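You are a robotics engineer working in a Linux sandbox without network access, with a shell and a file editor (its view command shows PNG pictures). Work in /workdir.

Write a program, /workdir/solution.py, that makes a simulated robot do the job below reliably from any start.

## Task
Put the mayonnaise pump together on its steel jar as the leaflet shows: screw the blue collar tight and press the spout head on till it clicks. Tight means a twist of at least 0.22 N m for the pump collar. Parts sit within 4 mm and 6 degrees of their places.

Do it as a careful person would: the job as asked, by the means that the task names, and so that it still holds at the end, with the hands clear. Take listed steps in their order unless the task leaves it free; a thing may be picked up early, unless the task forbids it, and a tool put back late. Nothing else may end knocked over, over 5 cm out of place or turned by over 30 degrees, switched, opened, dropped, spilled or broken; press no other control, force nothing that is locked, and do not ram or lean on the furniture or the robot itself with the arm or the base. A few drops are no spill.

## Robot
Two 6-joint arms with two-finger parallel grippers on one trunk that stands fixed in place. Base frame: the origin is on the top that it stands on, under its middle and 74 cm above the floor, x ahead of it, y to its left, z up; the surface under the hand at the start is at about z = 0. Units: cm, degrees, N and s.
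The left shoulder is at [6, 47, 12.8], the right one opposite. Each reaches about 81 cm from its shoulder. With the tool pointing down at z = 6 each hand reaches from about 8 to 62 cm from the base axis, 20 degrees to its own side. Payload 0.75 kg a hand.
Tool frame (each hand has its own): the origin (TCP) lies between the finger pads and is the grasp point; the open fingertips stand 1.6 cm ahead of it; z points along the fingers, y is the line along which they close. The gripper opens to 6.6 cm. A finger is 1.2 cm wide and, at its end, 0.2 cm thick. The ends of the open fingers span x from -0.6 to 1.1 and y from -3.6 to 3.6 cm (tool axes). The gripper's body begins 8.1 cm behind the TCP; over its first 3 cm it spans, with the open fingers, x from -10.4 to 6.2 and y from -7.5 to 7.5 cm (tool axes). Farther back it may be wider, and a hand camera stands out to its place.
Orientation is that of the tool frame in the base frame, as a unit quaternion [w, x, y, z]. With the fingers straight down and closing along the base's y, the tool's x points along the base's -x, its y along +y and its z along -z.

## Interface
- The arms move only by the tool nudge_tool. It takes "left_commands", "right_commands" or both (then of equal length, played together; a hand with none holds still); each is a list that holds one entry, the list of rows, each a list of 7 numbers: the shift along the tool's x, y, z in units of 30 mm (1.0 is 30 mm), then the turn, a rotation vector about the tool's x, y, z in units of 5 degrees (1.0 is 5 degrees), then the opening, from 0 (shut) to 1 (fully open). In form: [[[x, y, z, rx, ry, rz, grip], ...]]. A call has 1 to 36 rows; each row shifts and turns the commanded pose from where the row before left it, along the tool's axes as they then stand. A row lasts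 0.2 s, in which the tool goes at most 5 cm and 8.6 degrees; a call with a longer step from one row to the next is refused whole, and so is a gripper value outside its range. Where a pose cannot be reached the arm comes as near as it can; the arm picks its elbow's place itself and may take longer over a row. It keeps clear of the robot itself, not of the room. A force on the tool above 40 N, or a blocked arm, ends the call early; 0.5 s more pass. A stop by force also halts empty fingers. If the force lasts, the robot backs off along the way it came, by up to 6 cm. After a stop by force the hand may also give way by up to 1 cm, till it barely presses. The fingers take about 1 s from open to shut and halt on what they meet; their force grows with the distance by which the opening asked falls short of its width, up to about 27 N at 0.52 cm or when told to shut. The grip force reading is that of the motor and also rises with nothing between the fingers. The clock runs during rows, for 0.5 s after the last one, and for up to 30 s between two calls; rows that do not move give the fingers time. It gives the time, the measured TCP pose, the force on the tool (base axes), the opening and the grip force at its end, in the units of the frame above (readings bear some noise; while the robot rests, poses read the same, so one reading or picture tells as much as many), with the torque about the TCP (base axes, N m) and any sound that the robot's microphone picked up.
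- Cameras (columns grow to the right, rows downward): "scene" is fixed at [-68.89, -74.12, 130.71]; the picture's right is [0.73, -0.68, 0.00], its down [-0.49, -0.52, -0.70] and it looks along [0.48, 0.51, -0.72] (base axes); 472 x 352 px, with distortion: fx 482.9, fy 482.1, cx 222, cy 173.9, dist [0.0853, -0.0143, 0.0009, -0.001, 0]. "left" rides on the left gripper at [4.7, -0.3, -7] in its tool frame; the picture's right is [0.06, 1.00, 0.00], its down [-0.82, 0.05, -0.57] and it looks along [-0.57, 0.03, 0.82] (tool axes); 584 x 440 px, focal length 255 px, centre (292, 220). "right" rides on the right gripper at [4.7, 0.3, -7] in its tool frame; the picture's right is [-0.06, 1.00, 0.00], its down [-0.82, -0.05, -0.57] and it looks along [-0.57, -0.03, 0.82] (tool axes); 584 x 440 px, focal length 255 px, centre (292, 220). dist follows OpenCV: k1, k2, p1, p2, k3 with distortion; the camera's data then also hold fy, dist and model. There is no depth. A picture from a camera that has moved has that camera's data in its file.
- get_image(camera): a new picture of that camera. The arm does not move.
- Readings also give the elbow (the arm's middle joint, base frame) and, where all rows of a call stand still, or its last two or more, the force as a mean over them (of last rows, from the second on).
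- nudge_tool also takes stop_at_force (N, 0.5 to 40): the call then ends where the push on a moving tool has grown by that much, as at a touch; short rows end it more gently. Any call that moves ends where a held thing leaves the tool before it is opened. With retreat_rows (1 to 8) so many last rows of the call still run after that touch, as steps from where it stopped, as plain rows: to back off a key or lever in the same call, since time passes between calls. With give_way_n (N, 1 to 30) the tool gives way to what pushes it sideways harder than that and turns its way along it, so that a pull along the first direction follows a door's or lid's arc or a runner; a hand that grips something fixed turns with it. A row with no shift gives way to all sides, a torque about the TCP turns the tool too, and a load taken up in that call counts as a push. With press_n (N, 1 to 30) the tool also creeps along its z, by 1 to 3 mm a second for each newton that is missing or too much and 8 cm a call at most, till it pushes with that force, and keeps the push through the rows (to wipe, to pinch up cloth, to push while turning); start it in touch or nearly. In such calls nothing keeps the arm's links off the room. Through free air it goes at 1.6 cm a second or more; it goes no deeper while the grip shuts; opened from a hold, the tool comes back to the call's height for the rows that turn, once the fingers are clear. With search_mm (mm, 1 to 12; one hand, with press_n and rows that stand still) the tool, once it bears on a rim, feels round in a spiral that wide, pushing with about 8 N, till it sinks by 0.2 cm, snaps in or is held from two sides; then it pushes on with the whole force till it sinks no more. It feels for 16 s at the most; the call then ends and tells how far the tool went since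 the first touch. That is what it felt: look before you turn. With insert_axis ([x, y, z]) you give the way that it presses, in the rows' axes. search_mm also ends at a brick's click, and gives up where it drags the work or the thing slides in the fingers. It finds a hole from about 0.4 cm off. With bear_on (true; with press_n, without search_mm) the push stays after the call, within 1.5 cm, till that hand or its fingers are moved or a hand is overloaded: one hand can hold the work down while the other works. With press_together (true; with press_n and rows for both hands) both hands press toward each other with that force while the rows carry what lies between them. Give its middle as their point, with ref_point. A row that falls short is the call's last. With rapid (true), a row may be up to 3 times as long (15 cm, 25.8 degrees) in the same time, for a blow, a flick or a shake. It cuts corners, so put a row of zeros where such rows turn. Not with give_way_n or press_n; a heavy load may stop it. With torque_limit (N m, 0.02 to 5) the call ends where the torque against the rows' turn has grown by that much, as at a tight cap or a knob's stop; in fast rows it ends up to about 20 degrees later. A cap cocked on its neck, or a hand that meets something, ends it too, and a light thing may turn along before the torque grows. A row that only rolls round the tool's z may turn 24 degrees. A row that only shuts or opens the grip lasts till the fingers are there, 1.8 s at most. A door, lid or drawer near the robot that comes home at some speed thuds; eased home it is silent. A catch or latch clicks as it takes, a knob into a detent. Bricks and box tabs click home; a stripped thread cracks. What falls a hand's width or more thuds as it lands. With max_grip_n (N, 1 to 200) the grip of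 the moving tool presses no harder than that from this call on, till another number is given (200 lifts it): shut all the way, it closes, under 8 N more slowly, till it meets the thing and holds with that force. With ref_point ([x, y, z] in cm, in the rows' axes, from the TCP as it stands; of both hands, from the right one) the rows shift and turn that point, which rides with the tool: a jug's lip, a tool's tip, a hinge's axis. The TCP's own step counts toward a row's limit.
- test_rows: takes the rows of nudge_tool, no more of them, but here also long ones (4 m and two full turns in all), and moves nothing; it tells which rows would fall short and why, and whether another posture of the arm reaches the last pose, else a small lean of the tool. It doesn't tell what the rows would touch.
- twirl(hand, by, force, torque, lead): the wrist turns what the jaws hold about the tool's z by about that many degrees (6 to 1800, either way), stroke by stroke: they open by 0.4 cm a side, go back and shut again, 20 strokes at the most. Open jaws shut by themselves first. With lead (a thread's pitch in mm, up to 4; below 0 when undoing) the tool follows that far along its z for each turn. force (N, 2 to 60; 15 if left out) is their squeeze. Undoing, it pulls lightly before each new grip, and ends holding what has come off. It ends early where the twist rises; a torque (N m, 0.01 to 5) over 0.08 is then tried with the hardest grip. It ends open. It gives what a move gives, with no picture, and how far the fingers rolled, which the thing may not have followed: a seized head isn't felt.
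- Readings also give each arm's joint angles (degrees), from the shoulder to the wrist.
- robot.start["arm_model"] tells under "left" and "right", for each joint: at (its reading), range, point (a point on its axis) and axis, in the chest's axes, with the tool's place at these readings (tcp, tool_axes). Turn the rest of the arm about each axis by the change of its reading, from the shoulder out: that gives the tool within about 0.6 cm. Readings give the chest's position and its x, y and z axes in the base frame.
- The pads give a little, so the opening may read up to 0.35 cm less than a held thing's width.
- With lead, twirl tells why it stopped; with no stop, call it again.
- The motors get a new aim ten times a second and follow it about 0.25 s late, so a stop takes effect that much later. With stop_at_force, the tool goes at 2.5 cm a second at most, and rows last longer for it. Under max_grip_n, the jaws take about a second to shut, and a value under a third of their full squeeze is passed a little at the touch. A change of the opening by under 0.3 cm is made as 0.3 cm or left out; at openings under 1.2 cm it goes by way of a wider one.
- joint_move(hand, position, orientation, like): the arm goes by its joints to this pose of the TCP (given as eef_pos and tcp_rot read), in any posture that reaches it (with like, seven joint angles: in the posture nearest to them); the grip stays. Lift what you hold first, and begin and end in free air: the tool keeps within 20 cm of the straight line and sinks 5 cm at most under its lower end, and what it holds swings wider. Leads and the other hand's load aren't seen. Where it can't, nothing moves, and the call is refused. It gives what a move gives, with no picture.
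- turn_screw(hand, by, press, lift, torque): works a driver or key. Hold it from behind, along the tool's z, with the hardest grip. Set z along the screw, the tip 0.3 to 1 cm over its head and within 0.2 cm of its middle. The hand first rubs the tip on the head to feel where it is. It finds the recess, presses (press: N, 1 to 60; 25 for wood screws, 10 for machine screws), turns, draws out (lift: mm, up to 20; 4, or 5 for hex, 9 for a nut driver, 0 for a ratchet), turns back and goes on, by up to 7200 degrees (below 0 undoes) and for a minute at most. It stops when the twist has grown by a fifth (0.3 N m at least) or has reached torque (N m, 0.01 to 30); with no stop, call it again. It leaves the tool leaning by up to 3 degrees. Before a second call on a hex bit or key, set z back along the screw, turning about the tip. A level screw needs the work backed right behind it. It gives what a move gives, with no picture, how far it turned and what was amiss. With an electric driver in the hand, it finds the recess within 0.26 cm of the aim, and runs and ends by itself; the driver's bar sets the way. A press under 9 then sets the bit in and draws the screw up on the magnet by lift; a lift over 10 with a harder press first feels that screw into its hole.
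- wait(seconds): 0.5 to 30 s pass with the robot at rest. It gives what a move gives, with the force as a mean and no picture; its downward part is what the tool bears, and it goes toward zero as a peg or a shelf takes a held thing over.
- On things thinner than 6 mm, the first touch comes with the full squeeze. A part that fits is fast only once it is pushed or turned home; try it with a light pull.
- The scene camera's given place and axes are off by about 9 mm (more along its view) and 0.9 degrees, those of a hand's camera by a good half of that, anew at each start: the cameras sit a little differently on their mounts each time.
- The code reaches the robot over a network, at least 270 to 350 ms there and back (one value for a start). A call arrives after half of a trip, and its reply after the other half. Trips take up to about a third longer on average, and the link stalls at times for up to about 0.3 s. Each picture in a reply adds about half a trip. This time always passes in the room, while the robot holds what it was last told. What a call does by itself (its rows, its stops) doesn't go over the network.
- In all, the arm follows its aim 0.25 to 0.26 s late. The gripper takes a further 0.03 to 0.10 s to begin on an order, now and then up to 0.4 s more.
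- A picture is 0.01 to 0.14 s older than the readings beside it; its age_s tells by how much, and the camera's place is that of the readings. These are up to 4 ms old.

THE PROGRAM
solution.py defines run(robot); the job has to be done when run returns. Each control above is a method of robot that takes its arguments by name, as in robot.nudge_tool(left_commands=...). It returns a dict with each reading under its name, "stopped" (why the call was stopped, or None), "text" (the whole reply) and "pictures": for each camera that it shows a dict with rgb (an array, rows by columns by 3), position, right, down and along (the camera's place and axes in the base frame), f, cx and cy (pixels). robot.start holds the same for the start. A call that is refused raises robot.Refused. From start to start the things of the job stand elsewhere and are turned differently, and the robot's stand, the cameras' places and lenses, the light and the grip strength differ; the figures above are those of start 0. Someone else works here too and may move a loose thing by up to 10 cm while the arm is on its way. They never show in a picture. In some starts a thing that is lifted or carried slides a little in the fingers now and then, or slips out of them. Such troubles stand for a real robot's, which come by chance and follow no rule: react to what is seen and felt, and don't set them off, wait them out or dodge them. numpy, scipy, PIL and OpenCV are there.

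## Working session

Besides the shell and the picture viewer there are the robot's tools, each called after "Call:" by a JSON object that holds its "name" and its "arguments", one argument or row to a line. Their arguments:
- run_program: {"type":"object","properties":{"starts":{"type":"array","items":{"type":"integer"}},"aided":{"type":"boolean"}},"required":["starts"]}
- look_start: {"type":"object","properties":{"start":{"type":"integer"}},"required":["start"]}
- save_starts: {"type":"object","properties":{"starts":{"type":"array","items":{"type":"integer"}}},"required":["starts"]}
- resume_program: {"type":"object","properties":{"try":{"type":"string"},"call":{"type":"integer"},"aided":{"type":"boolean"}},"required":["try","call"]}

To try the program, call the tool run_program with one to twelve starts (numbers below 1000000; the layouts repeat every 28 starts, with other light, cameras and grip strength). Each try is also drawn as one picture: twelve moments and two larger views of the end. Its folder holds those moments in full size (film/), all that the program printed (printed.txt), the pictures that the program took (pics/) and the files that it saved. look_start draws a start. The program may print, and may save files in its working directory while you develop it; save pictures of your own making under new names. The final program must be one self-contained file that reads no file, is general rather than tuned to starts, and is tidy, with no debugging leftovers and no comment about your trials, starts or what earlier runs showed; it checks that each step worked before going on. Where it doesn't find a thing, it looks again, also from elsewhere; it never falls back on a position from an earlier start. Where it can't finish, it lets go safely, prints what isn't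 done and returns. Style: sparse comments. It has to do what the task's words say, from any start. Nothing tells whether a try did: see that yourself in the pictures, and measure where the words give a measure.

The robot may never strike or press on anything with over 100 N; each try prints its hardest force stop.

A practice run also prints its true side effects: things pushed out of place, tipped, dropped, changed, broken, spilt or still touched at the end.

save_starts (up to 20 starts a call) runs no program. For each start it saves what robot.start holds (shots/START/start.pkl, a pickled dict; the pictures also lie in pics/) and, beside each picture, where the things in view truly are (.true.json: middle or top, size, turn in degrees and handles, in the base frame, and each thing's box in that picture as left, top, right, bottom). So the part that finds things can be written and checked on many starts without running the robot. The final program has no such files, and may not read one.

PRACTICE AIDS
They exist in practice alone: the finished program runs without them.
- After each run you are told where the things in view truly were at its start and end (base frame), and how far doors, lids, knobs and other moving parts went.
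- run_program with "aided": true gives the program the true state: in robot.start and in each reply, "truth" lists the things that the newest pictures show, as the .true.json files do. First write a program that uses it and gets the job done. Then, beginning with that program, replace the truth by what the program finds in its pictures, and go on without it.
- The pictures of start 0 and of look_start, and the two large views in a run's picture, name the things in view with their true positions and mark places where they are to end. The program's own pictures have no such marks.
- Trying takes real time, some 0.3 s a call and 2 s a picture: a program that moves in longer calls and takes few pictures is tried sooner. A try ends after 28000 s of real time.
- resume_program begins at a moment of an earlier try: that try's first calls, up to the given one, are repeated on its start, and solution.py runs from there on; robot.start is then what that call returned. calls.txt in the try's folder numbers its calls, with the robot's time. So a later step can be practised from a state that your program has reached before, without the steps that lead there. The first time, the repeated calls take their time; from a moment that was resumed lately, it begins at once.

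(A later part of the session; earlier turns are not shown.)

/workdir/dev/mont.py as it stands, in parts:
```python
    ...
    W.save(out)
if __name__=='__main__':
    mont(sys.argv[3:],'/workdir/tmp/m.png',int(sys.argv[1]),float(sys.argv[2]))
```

View /workdir/tmp/m.png

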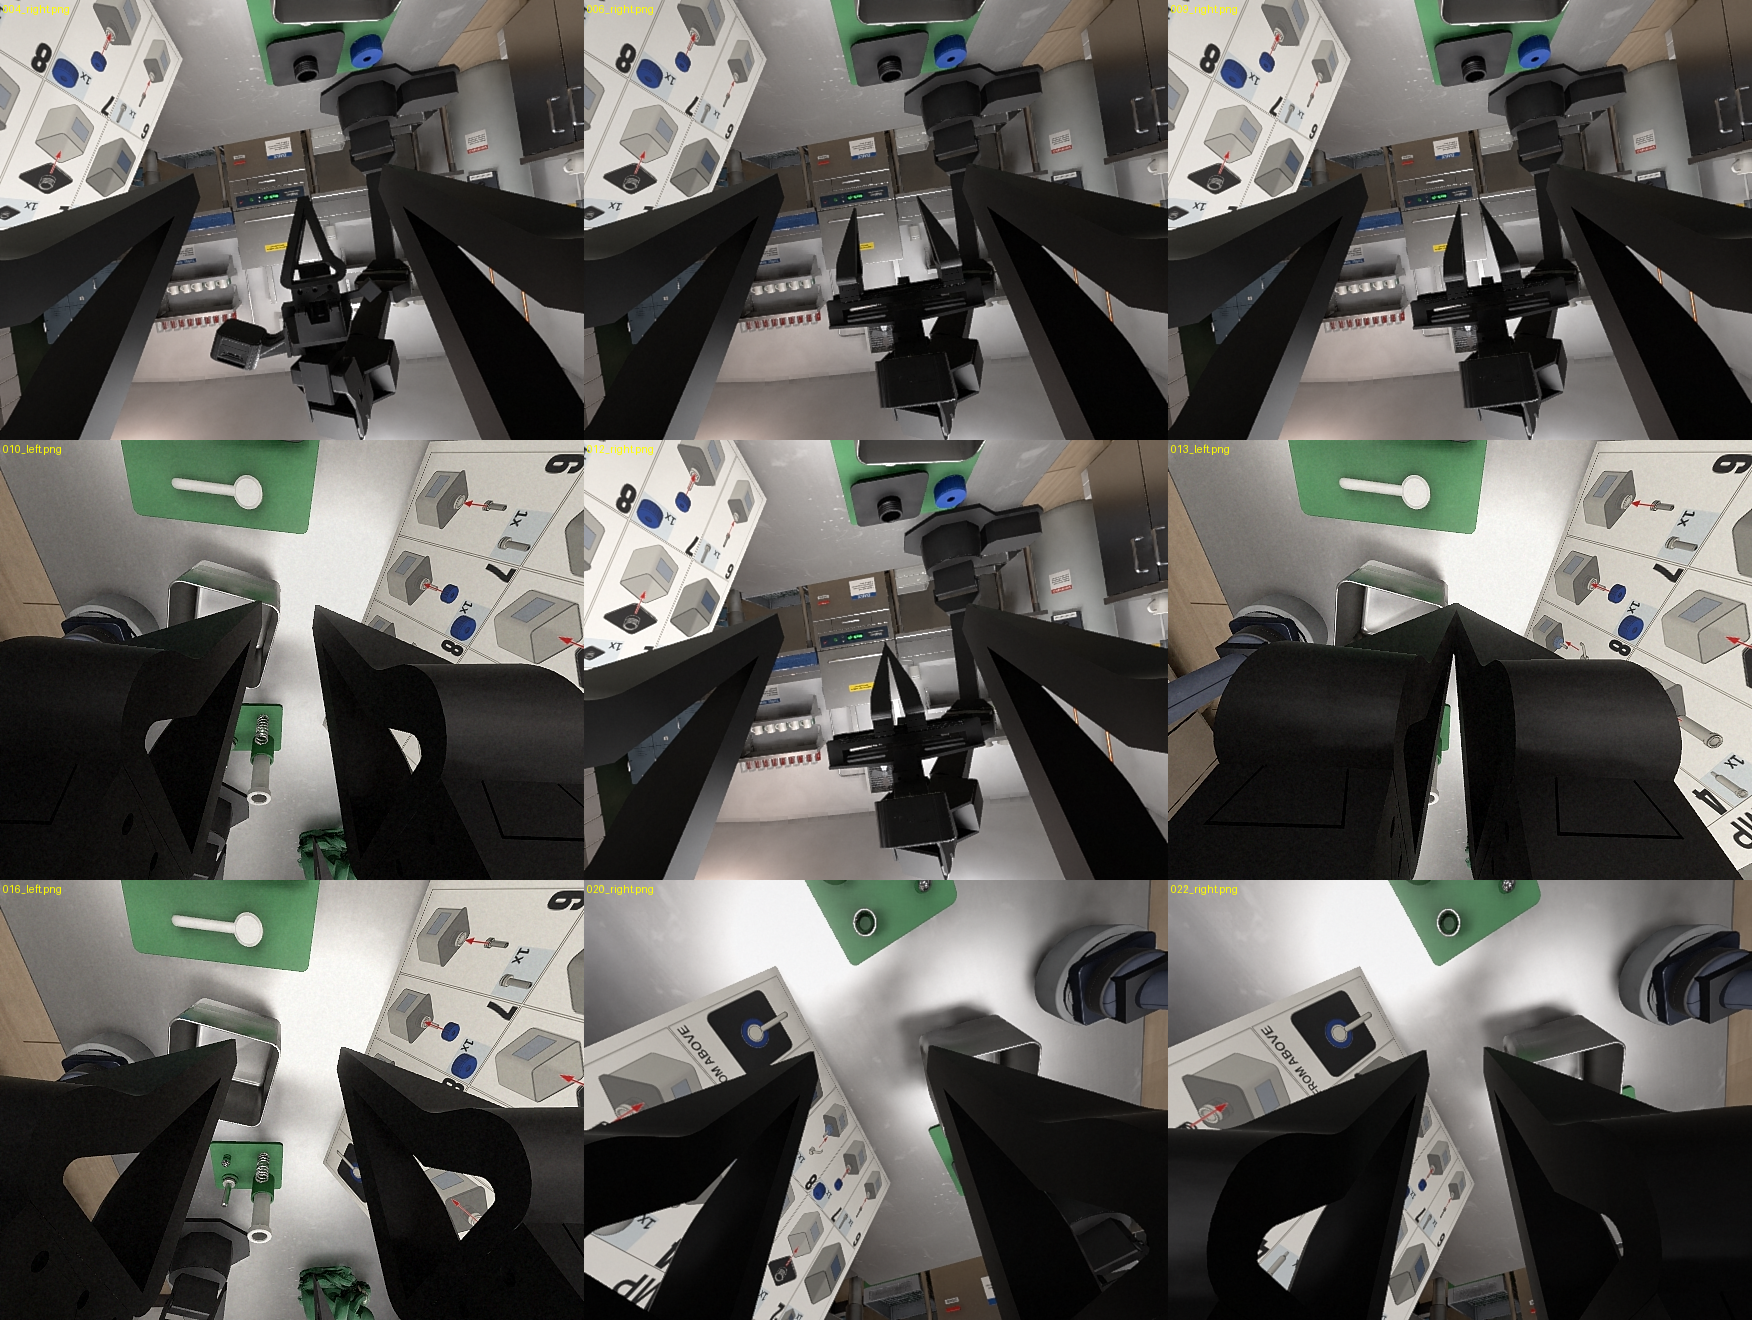

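```bash
cd /workdir/runs/005*; ls pics/*.png | tail -n +13 | xargs -n1 basename | tr '\n' ' '; python3 - <<'E'
import pickle,glob
from PIL import Image
L=pickle.load(open('log.pkl','rb'))
last=None
for e in L:
    t=[x for x in e[4].get('truth',[]) if x['name']=='pump jar']
    if t and t[0]['centre']!=last: last=t[0]['centre'];print(e[0],e[1],e[2],last,e[4].get('clock'))
fs=sorted(glob.glob('pics/*.png'))[14:]
W=Image.new('RGB',(584*3,290*4))
for k,f in enumerate(fs[:12]):
    W.paste(Image.open(f).crop((0,0,584,290)),((k%3)*584,(k//3)*290))
W.save('/workdir/tmp/m.png')
W=Image.new('RGB',(584*3,290*4))
for k,f in enumerate(fs[12:24]):
    W.paste(Image.open(f).crop((0,0,584,290)),((k%3)*584,(k//3)*290))
W.save('/workdir/tmp/a.png');print(fs)
E
```

```text
025_right.png 027_right.png 030_right.png 032_right.png 035_right.png 037_right.png 040_right.png 042_right.png 045_right.png 049_right.png 051_right.png 055_right.png 058_right.png 063_left.png 066_left.png 068_left.png 071_left.png 073_left.png 076_left.png 078_left.png 081_left.png 083_left.png 086_left.png 088_left.png 091_left.png 093_left.png go right [22. -6. 27.] [16.1, 3.6, 5.2] 4.1
go left [16.   3.6 15. ] [20.9, 0.2, 5.2] 122.2
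pic left [16.   3.6 15. ] [23.1, -1.2, 5.2] None
['pics/030_right.png', 'pics/032_right.png', 'pics/035_right.png', 'pics/037_right.png', 'pics/040_right.png', 'pics/042_right.png', 'pics/045_right.png', 'pics/049_right.png', 'pics/051_right.png', 'pics/055_right.png', 'pics/058_right.png', 'pics/063_left.png', 'pics/066_left.png', 'pics/068_left.png', 'pics/071_left.png', 'pics/073_left.png', 'pics/076_left.png', 'pics/078_left.png', 'pics/081_left.png', 'pics/083_left.png', 'pics/086_left.png', 'pics/088_left.png', 'pics/091_left.png', 'pics/093_left.png']
```

View /workdir/tmp/m.png

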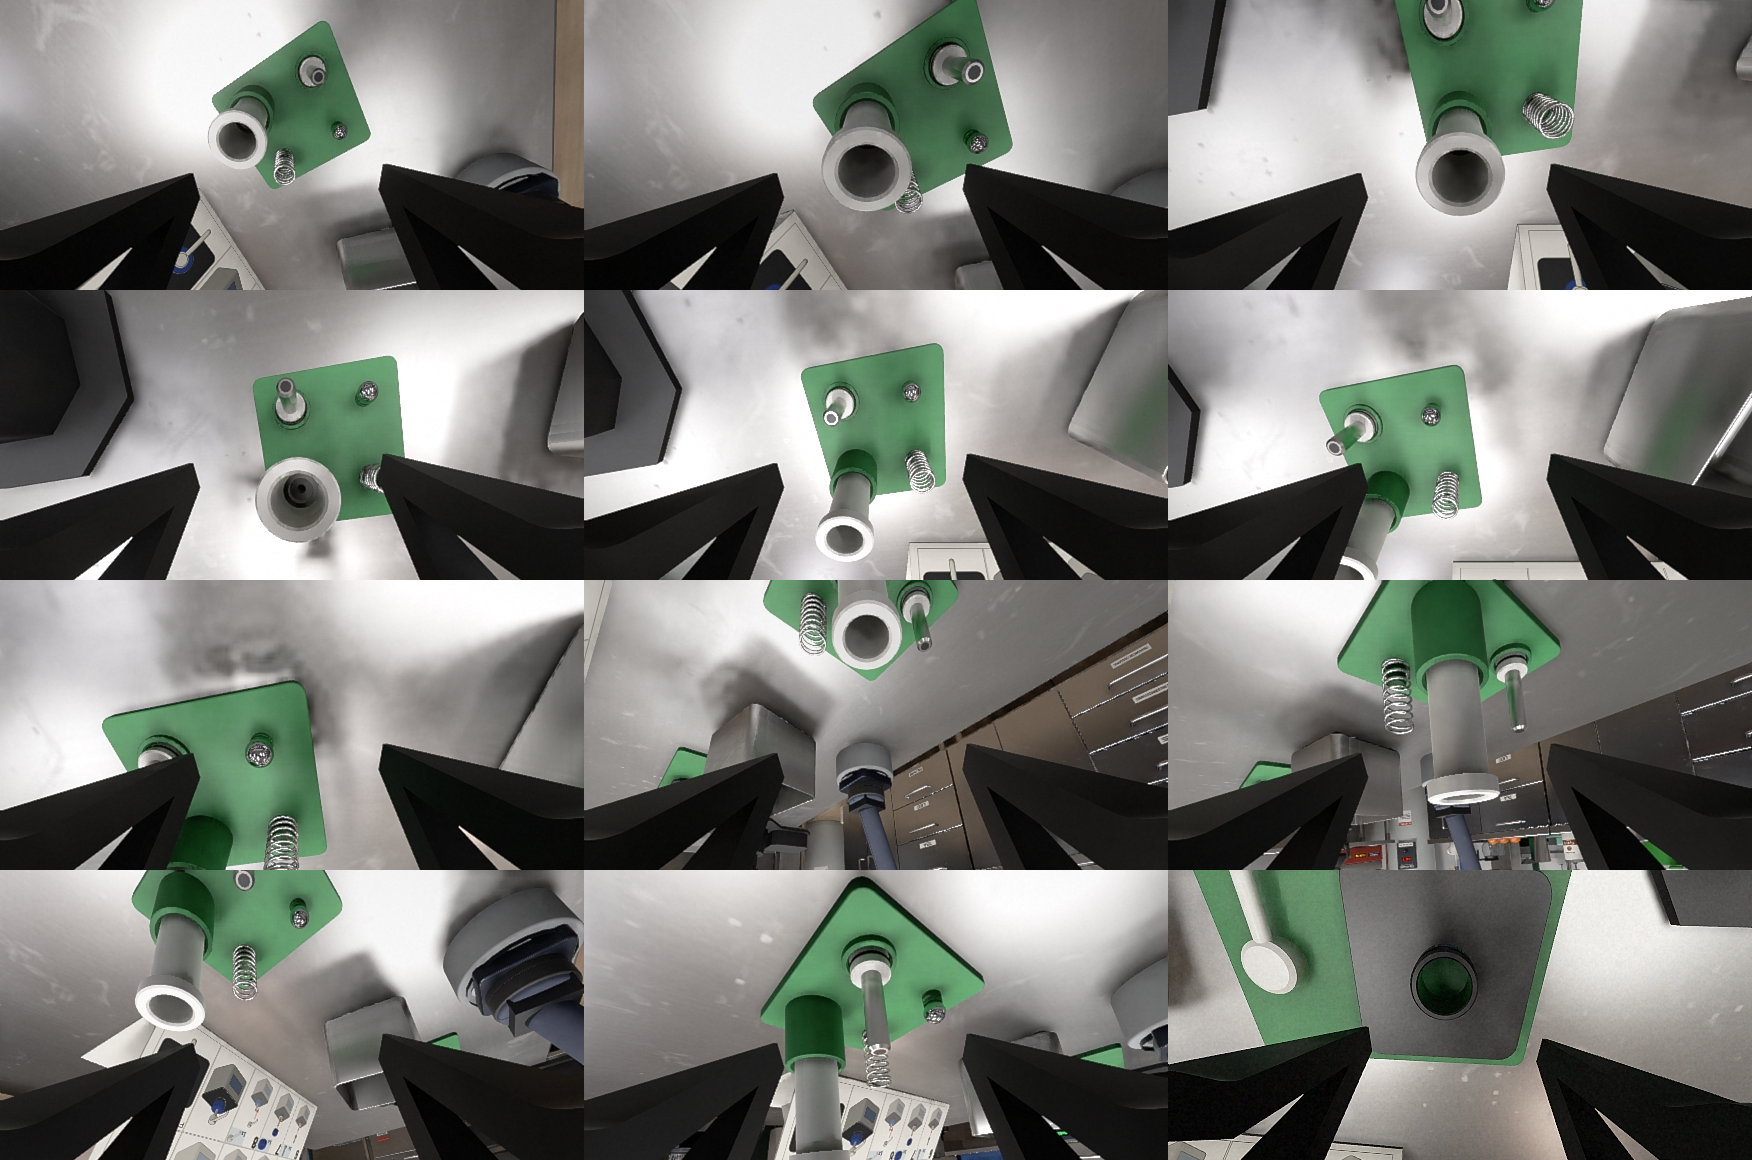

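View /workdir/tmp/a.png

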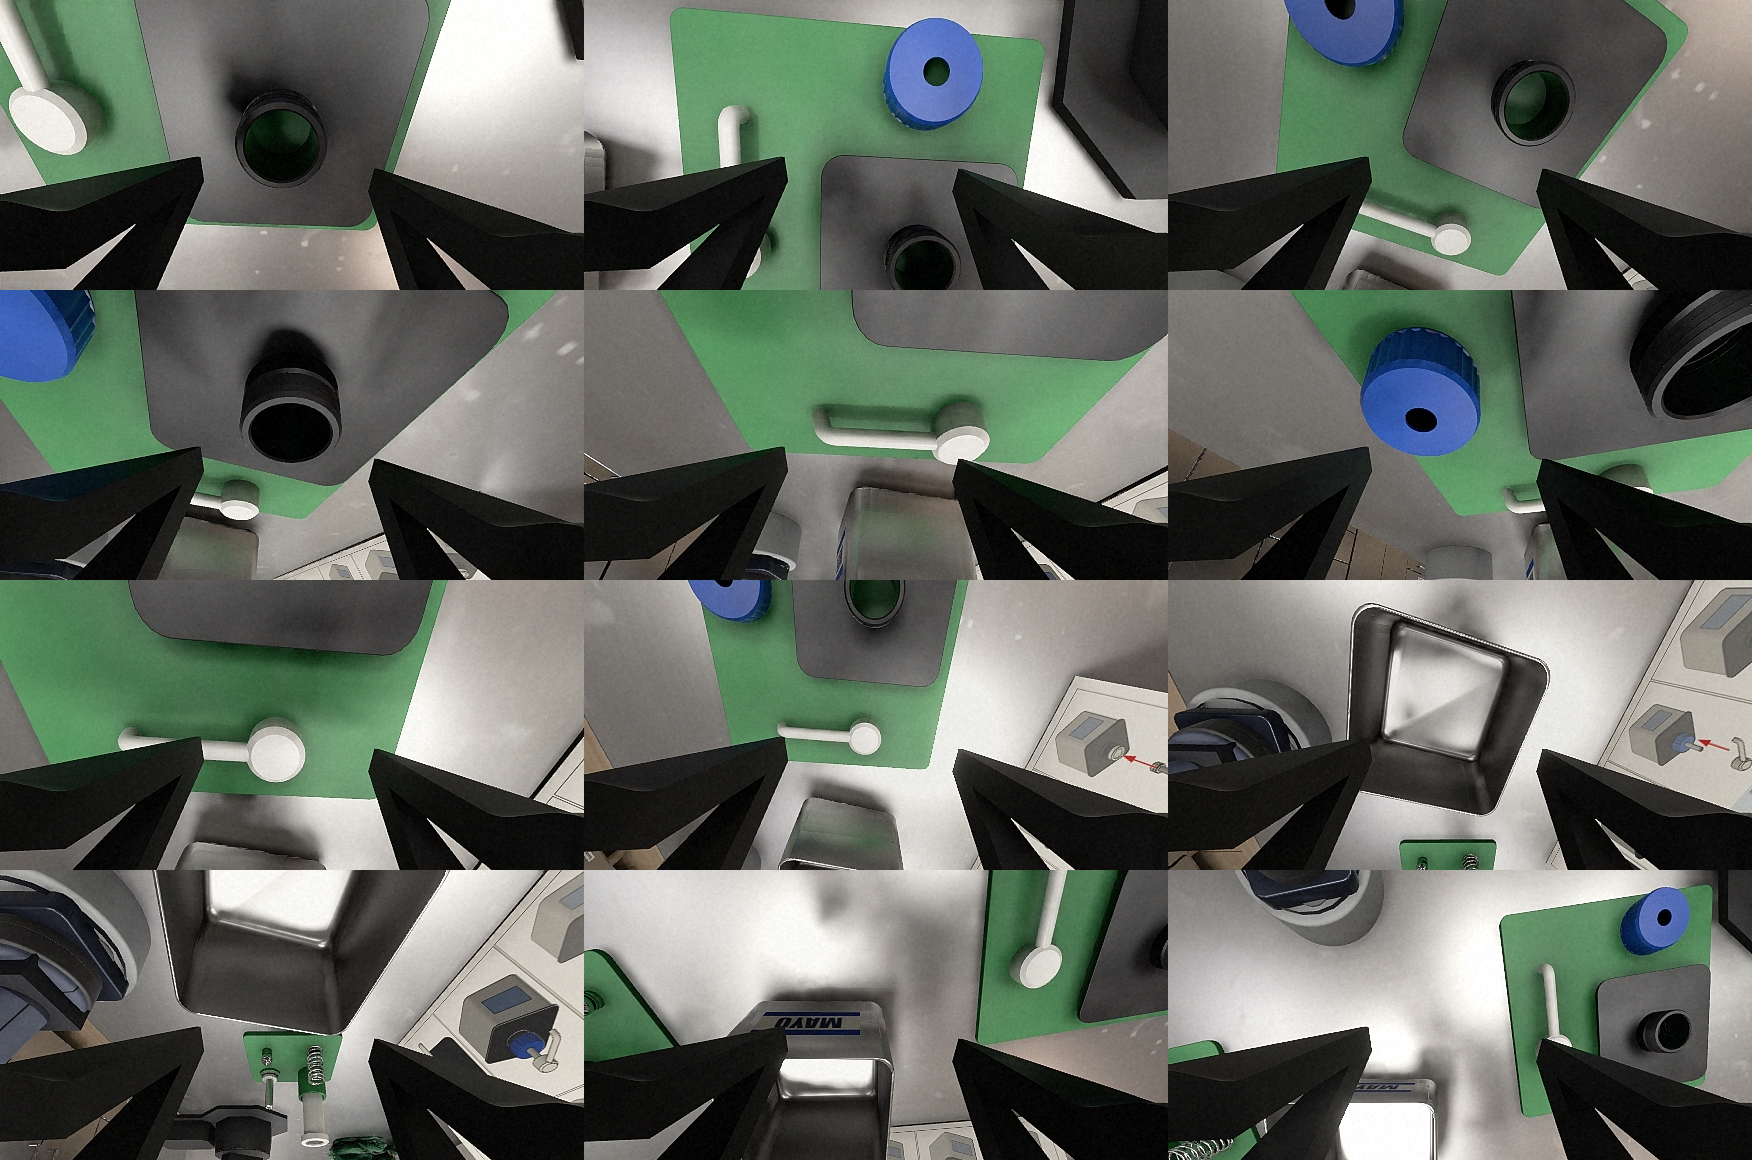

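```bash
cd /workdir; cat > dev/vt.py <<'E'
import numpy as np, cv2, pickle, glob, json
from scipy.spatial.transform import Rotation as Rot
from scipy.optimize import least_squares
np.set_printoptions(precision=2,suppress=True,linewidth=200)
def quatR(q): return Rot.from_quat([q[1],q[2],q[3],q[0]]).as_matrix()
def rv(v): return cv2.Rodrigues(np.asarray(v,float))[0]
def Rz(a): return rv([0,0,np.radians(a)])
def rrect(a,b,r,z,ds=0.4):
    P=[];N=[]
    for k,(sx,sy) in enumerate([(1,1),(-1,1),(-1,-1),(1,-1)]):
        c=np.array([sx*(a-r),sy*(b-r)])
        for t in (np.arange(5)+.5)/5*np.pi/2+k*np.pi/2:
            n=np.array([np.cos(t),np.sin(t)]);P.append(c+r*n);N.append(n)
    for s in (1,-1):
        for u in np.linspace(-1,1,int(2*a/ds)): P.append([u*(a-r),s*b]);N.append([0,s])
        for u in np.linspace(-1,1,int(2*b/ds)): P.append([s*a,u*(b-r)]);N.append([s,0])
    P=np.array(P,float);N=np.array(N,float)
    return np.c_[P,np.full(len(P),z)],np.c_[N,np.zeros(len(N))]
def circ(r,z,n=60):
    t=np.arange(n)*2*np.pi/n;N=np.c_[np.cos(t),np.sin(t),0*t]
    return N*r+[0,0,z],N
class View:
    def __init__(s,p):
        s.rgb=p['rgb'];im=s.rgb.astype(np.float32)
        s.R0=Rot.from_matrix(np.array([p['right'],p['down'],p['along']]).T).as_matrix();s.t0=np.array(p['position'],float)
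        s.R=s.R0;s.t=s.t0
        s.f=p['f'];s.c=np.array([p['cx']-.5,p['cy']-.5])
        b=cv2.GaussianBlur(im,(0,0),0.7)
        s.ch={'g':b[...,1]-(b[...,0]+b[...,2])/2,'y':b.mean(2),'b':b[...,2]-(b[...,0]+b[...,1])/2}
        d=(cv2.GaussianBlur(im,(0,0),1.5).max(2)<48).astype(np.uint8);d[:140]=0
        s.mask=cv2.dilate(d,np.ones((7,7),np.uint8))
    def proj(s,P,R=None,t=None):
        Q=(P-(s.t if t is None else t))@(s.R if R is None else R)
        return Q[:,:2]/np.maximum(Q[:,2:],.1)*s.f+s.c
def samp(im,uv): return cv2.remap(im,uv[...,0].astype(np.float32),uv[...,1].astype(np.float32),cv2.INTER_LINEAR,borderMode=cv2.BORDER_REPLICATE)
def search(v,P,N,ch,pol,rng,thr=3):
    uv=v.proj(P);T=np.cross([0,0,1],N) if N.shape[1]==3 else N[:,3:]
    N=N[:,:3]
    t=v.proj(P+.01*T)-uv;n=np.c_[t[:,1],-t[:,0]];n/=np.linalg.norm(n,axis=1,keepdims=True)+1e-12
    n*=np.sign(((v.proj(P+.01*N)-uv)*n).sum(1))[:,None]
    o=np.arange(-rng-1,rng+1.01,.5)
    g=uv[:,None]+o[None,:,None]*n[:,None];tt=np.c_[n[:,1],-n[:,0]][:,None]
    pr=sum(samp(v.ch[ch],g+k*tt) for k in(-1,0,1))/3
    d=(pr[:,2:]-pr[:,:-2]);d=np.abs(d) if pol==0 else d*pol;o=o[1:-1]
    k=np.argmax((d*np.exp(-.5*(o/rng)**2))[:,1:-1],1)+1;i=np.arange(len(k))
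    a,b,c=d[i,k-1],d[i,k],d[i,k+1]
    off=o[k]+.5*np.clip(.5*(a-c)/np.minimum(a-2*b+c,-1e-6),-1,1)
    e=uv+off[:,None]*n
    ok=(b>thr)&(b>=a)&(b>=c)&(e>2).all(1)&(e[:,0]<581)&(e[:,1]<437)&(samp(v.mask,e[:,None])[:,0]==0)&((P-v.t)@v.R[:,2]>1)
    return e,n,ok
def load(run):
    L=pickle.load(open(glob.glob(f'/workdir/runs/{run}*/log.pkl')[0],'rb'));out=[];last={}
    for e in L:
        if e[0]=='go': last=e[4]
        if e[0]=='pic':
            v=View(e[4]['pictures'][e[1]]);v.hand=e[1];v.read=last;v.truth={t['name']:t for t in e[4].get('truth',[])};v.cmd=e[2:4];out.append(v)
    return out
E
cat > dev/geo1.py <<'E'
from vt import *
from PIL import Image
V=load('004')+load('005')
G=dict(bx=16.1,by=24.5,byaw=-93.,ba=10.5,bb=10.,br=1.,sa=6.,sb=6.5,sr=1.,lx=19.3,ly=27.8,lyaw=-93.,la=5.8,lr=1.5,lz=1.9,f=254.7,cx=291.5,cy=219.5,
  nr=1.9,ni=1.6,nz=4.2,cxx=9.4,cyy=28.4,cr=2.3,ch=.6,cz=3.05,fr=1.9,fi=1.2,fz=12.2,hx=18.7,hy=17.3,hr=1.5,hz=2.8,pr=.5,pz=6.8)
def put(PN,x,y,yaw=0): R=Rz(yaw);return PN[0]@R.T+[x,y,0],PN[1]@R.T
def rr(a,b,r,z,a0,b0):
    P,N=rrect(a0,b0,1,z);c=P-N;c[:,0]*=(a-r)/(a0-1);c[:,1]*=(b-r)/(b0-1);return c+N*r,N
def feats(g,full=True):
    F=[('board',put(rr(g['ba'],g['bb'],g['br'],.8,10.5,10),g['bx'],g['by'],g['byaw']),'g',-1),
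    ('stand',put(rr(g['sa'],g['sb'],g['sr'],.8,6,6.5),17,-20,-90),'g',-1),
    ('lid',put(rr(g['la'],g['la'],g['lr'],g['lz'],5.8,5.8),g['lx'],g['ly'],g['lyaw']),'g',1)]
    if full:F+=[('bore',put(circ(g['fi'],g['fz']),20,-23),'y',1),('hole',put(circ(g['ch'],g['cz'],30),g['cxx'],g['cyy']),'b',1),
    ('neck',put(circ(g['ni'],g['nz']),g['lx'],g['ly']),'y',1)]
    return F
def pose(v,x): return rv(x[:3])@v.R0,v.t0+x[3:]
def fitview(v,g,x,rngs,full):
    for rng in rngs:
        v.R,v.t=pose(v,x);M=[]
        for nm,(P,N),ch,pol in feats(g,full):
            e,n,ok=search(v,P,N,ch,pol,rng);M.append((P[ok],e[ok],n[ok],ok))
        P,e,n=[np.concatenate([m[i] for m in M]) for i in range(3)]
        if len(P)<30: return x,0,M
        r=least_squares(lambda x:np.r_[((v.proj(P,*pose(v,x))-e)*n).sum(1),x[:3]/.07*.5,x[3:]/1*.5],x,loss='cauchy',f_scale=max(.5,rng/4));x=r.x
    v.R,v.t=pose(v,x)
    return x,(np.abs(r.fun[:-6])<.7).sum(),M
if __name__=='__main__':
    rs=np.random.RandomState(0);use=[]
    x0={'left':np.zeros(6),'right':np.zeros(6)}
    for i,v in enumerate(V):
        if (v.ch['g']>25).sum()<5000: continue
        best=max((fitview(v,G,np.r_[rs.randn(3)*.04,0,0,0],(25,15,8,4),False) for k in range(8)),key=lambda b:b[1])
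        v.x,v.n,v.M=fitview(v,G,best[0],(6,4,3,2),True);print(i,v.hand,v.n,sum(len(m[0]) for m in v.M),np.degrees(v.x[:3]),v.x[3:])
        if v.n>70: use.append(v)
    pickle.dump(use,open('/workdir/tmp/use.pkl','wb'))
E
cd dev; time python3 geo1.py
```

```text
0 right 107 107 [ 0.58  1.92 -5.36] [ 0.44  0.3  -0.05]
7 left 196 225 [ 2.53 -1.54 -0.93] [0.63 0.83 0.53]
8 left 287 302 [ 2.8  -0.08 -1.99] [1.03 0.69 0.4 ]
9 left 231 251 [ 2.57 -0.05 -2.68] [1.03 0.71 0.43]
16 right 116 116 [ 0.11  2.04 -5.6 ] [0.48 0.21 0.08]
17 right 144 145 [-2.16  1.98 -4.77] [0.41 0.3  0.14]
18 right 138 139 [-2.24  2.06 -5.11] [0.41 0.34 0.12]
19 right 143 148 [-1.37  1.67 -5.19] [ 0.49  0.32 -0.02]
23 left 182 183 [ 2.89 -2.   -0.53] [0.54 0.12 1.07]
25 left 133 133 [ 3.01 -1.99 -0.54] [0.54 0.05 1.09]
26 left 206 208 [ 2.76 -1.54 -0.64] [0.82 0.21 0.99]
27 right 117 118 [-0.55  0.83 -5.47] [-0.75  0.35  0.08]
28 right 73 73 [-0.24  1.21 -5.45] [-0.53  0.15  0.15]
29 right 80 80 [-0.41  1.57 -5.4 ] [-0.29  0.25  0.09]
30 right 159 160 [-0.65  1.09 -5.48] [-0.58  0.4   0.15]
31 right 245 246 [-0.46  1.93 -5.79] [-0.29  0.22  0.03]
32 right 170 185 [ 0.25  1.65 -5.93] [-0.37  0.11 -0.03]
33 right 76 82 [-0.77  1.19 -6.66] [0.1  0.72 0.08]
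34 right 135 135 [-1.64  2.02 -5.43] [0.43 0.35 0.03]
35 right 159 163 [-0.25  2.07 -6.03] [0.53 0.24 0.04]
36 right 122 124 [-0.38  1.96 -6.09] [0.54 0.26 0.01]
37 right 84 85 [-0.52  2.27 -6.46] [ 0.72  0.33 -0.02]
38 right 159 159 [-1.29  2.84 -4.82] [-0.65 -0.27  0.1 ]
39 right 145 165 [-1.43  3.32 -4.58] [-0.53 -0.22  0.16]
40 right 133 135 [ 0.48  4.34 -5.37] [-0.02  0.29  0.02]
41 right 143 171 [ 1.73  3.11 -5.48] [ 0.31  0.5  -0.54]
42 left 152 175 [ 2.47 -0.92 -2.07] [0.83 0.81 0.44]
43 left 101 112 [ 2.6  -0.33 -2.83] [0.85 0.73 0.58]
44 left 167 176 [ 2.23 -0.14 -3.25] [0.83 0.71 0.45]
45 left 180 203 [ 2.15 -1.2  -2.56] [1.18 0.43 0.75]
46 left 137 190 [ 2.09  0.25 -3.46] [0.65 0.43 0.43]
47 left 133 157 [ 1.78 -0.53 -3.59] [0.72 0.44 0.54]
48 left 114 126 [ 2.03 -0.08 -3.68] [0.74 0.39 0.53]
49 left 85 86 [ 2.31 -0.79 -2.57] [1.13 0.07 0.84]
50 left 249 257 [ 2.65 -1.45 -1.67] [1.02 0.22 0.93]
52 left 150 159 [ 2.18 -1.63 -2.29] [0.87 0.6  0.6 ]
53 left 105 107 [ 3.16 -1.75 -0.78] [ 0.53 -0.17  1.24]
54 left 181 186 [ 2.05 -1.55 -1.99] [0.83 0.64 0.49]
real	0m9.415s
user	0m8.925s
sys	0m0.584s
```

```bash
cd /workdir/dev; cat > geo2.py <<'E'
from geo1 import *
from scipy.sparse import lil_matrix
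V=pickle.load(open('/workdir/tmp/use.pkl','rb'))
free=['bx','by','byaw','ba','bb','br','sa','sb','sr','lx','ly','lyaw','la','lr','lz','f','cx','cy','ni','nz','cxx','cyy','ch','cz','fi','fz']
sig=dict(bx=.003,by=.003,byaw=.02,ba=.003,bb=.003,sa=.01,sb=.01,fz=.01,nz=.01)
g0=np.array([G[k] for k in free]);sg=np.array([sig.get(k,10) for k in free]);nf=len(free)
x=np.r_[g0,np.concatenate([v.x for v in V])]
for it in range(3):
    g=dict(G,**dict(zip(free,x[:nf])))
    for i,v in enumerate(V):
        v.f=g['f'];v.c=np.array([g['cx'],g['cy']])
        v.x,v.n,v.M=fitview(v,g,x[nf+6*i:nf+6*i+6],(3,2),True)
    def resv(v,F,xx):
        P=np.concatenate([f[1][0][m[3]] for f,m in zip(F,v.M)]);e,n=[np.concatenate([m[j] for m in v.M]) for j in (1,2)]
        return np.r_[((v.proj(P,*pose(v,xx))-e)*n).sum(1),xx[:3]/.07*.2,xx[3:]*.2]
    def res(x):
        g=dict(G,**dict(zip(free,x[:nf])));F=feats(g);o=[(x[:nf]-g0)/sg*.3]
        for i,v in enumerate(V):
            v.f=g['f'];v.c=np.array([g['cx'],g['cy']]);o.append(resv(v,F,x[nf+6*i:nf+6*i+6]))
        return o
    o=res(x);S=lil_matrix((sum(map(len,o)),len(x)));S[:,:nf]=1;k=nf
    for i in range(len(V)): S[k:k+len(o[i+1]),nf+6*i:nf+6*i+6]=1;k+=len(o[i+1])
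    for k in range(6):
        r0=np.concatenate(res(x));J=np.zeros((len(r0),len(x)));S_=S.toarray()>0
        for j in range(nf): d=np.zeros(len(x));d[j]=1e-4;J[:,j]=(np.concatenate(res(x+d))-r0)/1e-4
        for j in range(6):
            d=np.zeros(len(x));d[nf+j::6]=1e-5;c=(np.concatenate(res(x+d))-r0)/1e-5;J[:,nf+j::6]=c[:,None]*S_[:,nf+j::6]
        w=1/(1+(r0/.4)**2);w[:nf]=1;x=x-np.linalg.solve(J.T@(J*w[:,None]),J.T@(w*r0))
    print({k:round(float(a),2) for k,a in zip(free,x)},np.median(np.abs(r0)))
g=dict(G,**dict(zip(free,x[:nf])))
for i,v in enumerate(V): v.x=x[nf+6*i:nf+6*i+6];v.R,v.t=pose(v,v.x)
pickle.dump((V,g),open('/workdir/tmp/use2.pkl','wb'))
E
time python3 geo2.py
```

```text
{'bx': 16.1, 'by': 24.5, 'byaw': -93.09, 'ba': 10.5, 'bb': 10.0, 'br': 0.87, 'sa': 5.99, 'sb': 6.49, 'sr': 0.87, 'lx': 19.29, 'ly': 27.85, 'lyaw': -93.07, 'la': 5.83, 'lr': 1.39, 'lz': 1.95, 'f': 253.79, 'cx': 291.68, 'cy': 219.13, 'ni': 1.65, 'nz': 4.2, 'cxx': 9.28, 'cyy': 28.39, 'ch': 0.63, 'cz': 3.06, 'fi': 1.2, 'fz': 12.21} 0.09377124162904471
{'bx': 16.1, 'by': 24.5, 'byaw': -93.1, 'ba': 10.5, 'bb': 10.0, 'br': 0.84, 'sa': 5.98, 'sb': 6.49, 'sr': 0.84, 'lx': 19.3, 'ly': 27.85, 'lyaw': -93.1, 'la': 5.82, 'lr': 1.37, 'lz': 1.96, 'f': 253.57, 'cx': 291.65, 'cy': 218.91, 'ni': 1.65, 'nz': 4.2, 'cxx': 9.28, 'cyy': 28.39, 'ch': 0.64, 'cz': 3.08, 'fi': 1.2, 'fz': 12.21} 0.08504137695008719
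{'bx': 16.1, 'by': 24.5, 'byaw': -93.1, 'ba': 10.5, 'bb': 10.0, 'br': 0.82, 'sa': 5.98, 'sb': 6.48, 'sr': 0.83, 'lx': 19.3, 'ly': 27.85, 'lyaw': -93.1, 'la': 5.82, 'lr': 1.36, 'lz': 1.97, 'f': 253.76, 'cx': 291.61, 'cy': 219.13, 'ni': 1.65, 'nz': 4.21, 'cxx': 9.28, 'cyy': 28.39, 'ch': 0.65, 'cz': 3.07, 'fi': 1.2, 'fz': 12.21} 0.08553211405951058
real	0m4.767s
user	0m6.326s
sys	0m0.594s
```

```bash
cd /workdir/dev; cat >> vt.py <<'E'
def side(v,c,z0,z1,w,S=70,gain=1):
    c=np.array([c[0],c[1],0.]);d=c-v.t;d[2]=0;D=np.linalg.norm(d);d/=D;u=np.cross(d,[0,0,1])
    X,Z=np.meshgrid(np.arange(-w,w,1/S),np.arange(z1,z0,-1/S))
    P=c+X[...,None]*u+Z[...,None]*np.array([0,0,1])
    uv=v.proj(P.reshape(-1,3)).reshape(*X.shape,2).astype(np.float32)
    im=cv2.remap(v.rgb,uv[...,0],uv[...,1],cv2.INTER_CUBIC);im=(255*(im/255.)**(1/gain)).astype(np.uint8)
    for z in np.arange(np.ceil(z0*2)/2,z1,.5):
        y=int((z1-z)*S);cv2.line(im,(0,y),(14 if z%1==0 else 7,y),(255,255,0));cv2.line(im,(int(w*S)-3,y),(int(w*S)+3,y),(255,0,0))
        if z%1==0: cv2.putText(im,str(int(z)),(16,y+4),0,.4,(255,255,0))
    for x in np.arange(-np.floor(w),w,.5): cv2.line(im,(int((x+w)*S),0),(int((x+w)*S),10 if x%1==0 else 5),(255,255,0))
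    cv2.putText(im,f'D{D:.1f} h{v.t[2]:.1f}',(30,25),0,.45,(255,0,0))
    return im
def tile(ims,out,cols=None):
    cols=cols or len(ims);h=max(i.shape[0] for i in ims)
    rows=[np.hstack([np.pad(i,((0,h-i.shape[0]),(0,2),(0,0))) for i in ims[k:k+cols]]) for k in range(0,len(ims),cols)]
    w=max(r.shape[1] for r in rows)
    cv2.imwrite(out,np.vstack([np.pad(r,((0,2),(0,w-r.shape[1]),(0,0))) for r in rows])[...,::-1])
E
cat > geo3.py <<'E'
from geo1 import *
V,g=pickle.load(open('/workdir/tmp/use2.pkl','rb'))
def near(p): return min(V,key=lambda v:np.linalg.norm(v.cmd[0]-p))
a=near([24,-27,12]);b=near([10,-26,10]);c=near([12.5,-15,8])
l1=[v for v in V if abs(v.cmd[0]-[19.3,28,7]).max()<.01][0];l2=near([14,20,8]);l3=near([11,28,7])
tile([side(a,(20,-23),3.5,13,2.6),side(a,(20,-17),0,7,1.8,90),side(a,(13.5,-23),0,7.5,1.8,90),side(b,(13.5,-23),0,7.5,1.8,90),side(b,(13.5,-17),0,4,1.5,90),
side(l1,(19.3,27.85),0,7,3,90,2),side(l2,(18.7,17.3),-1,5.5,3,90),side(l3,(9.28,28.39),-1,6.5,3.2,90)],'/workdir/tmp/m.png',5)
E
python3 geo3.py
```

```text
(no output)
```

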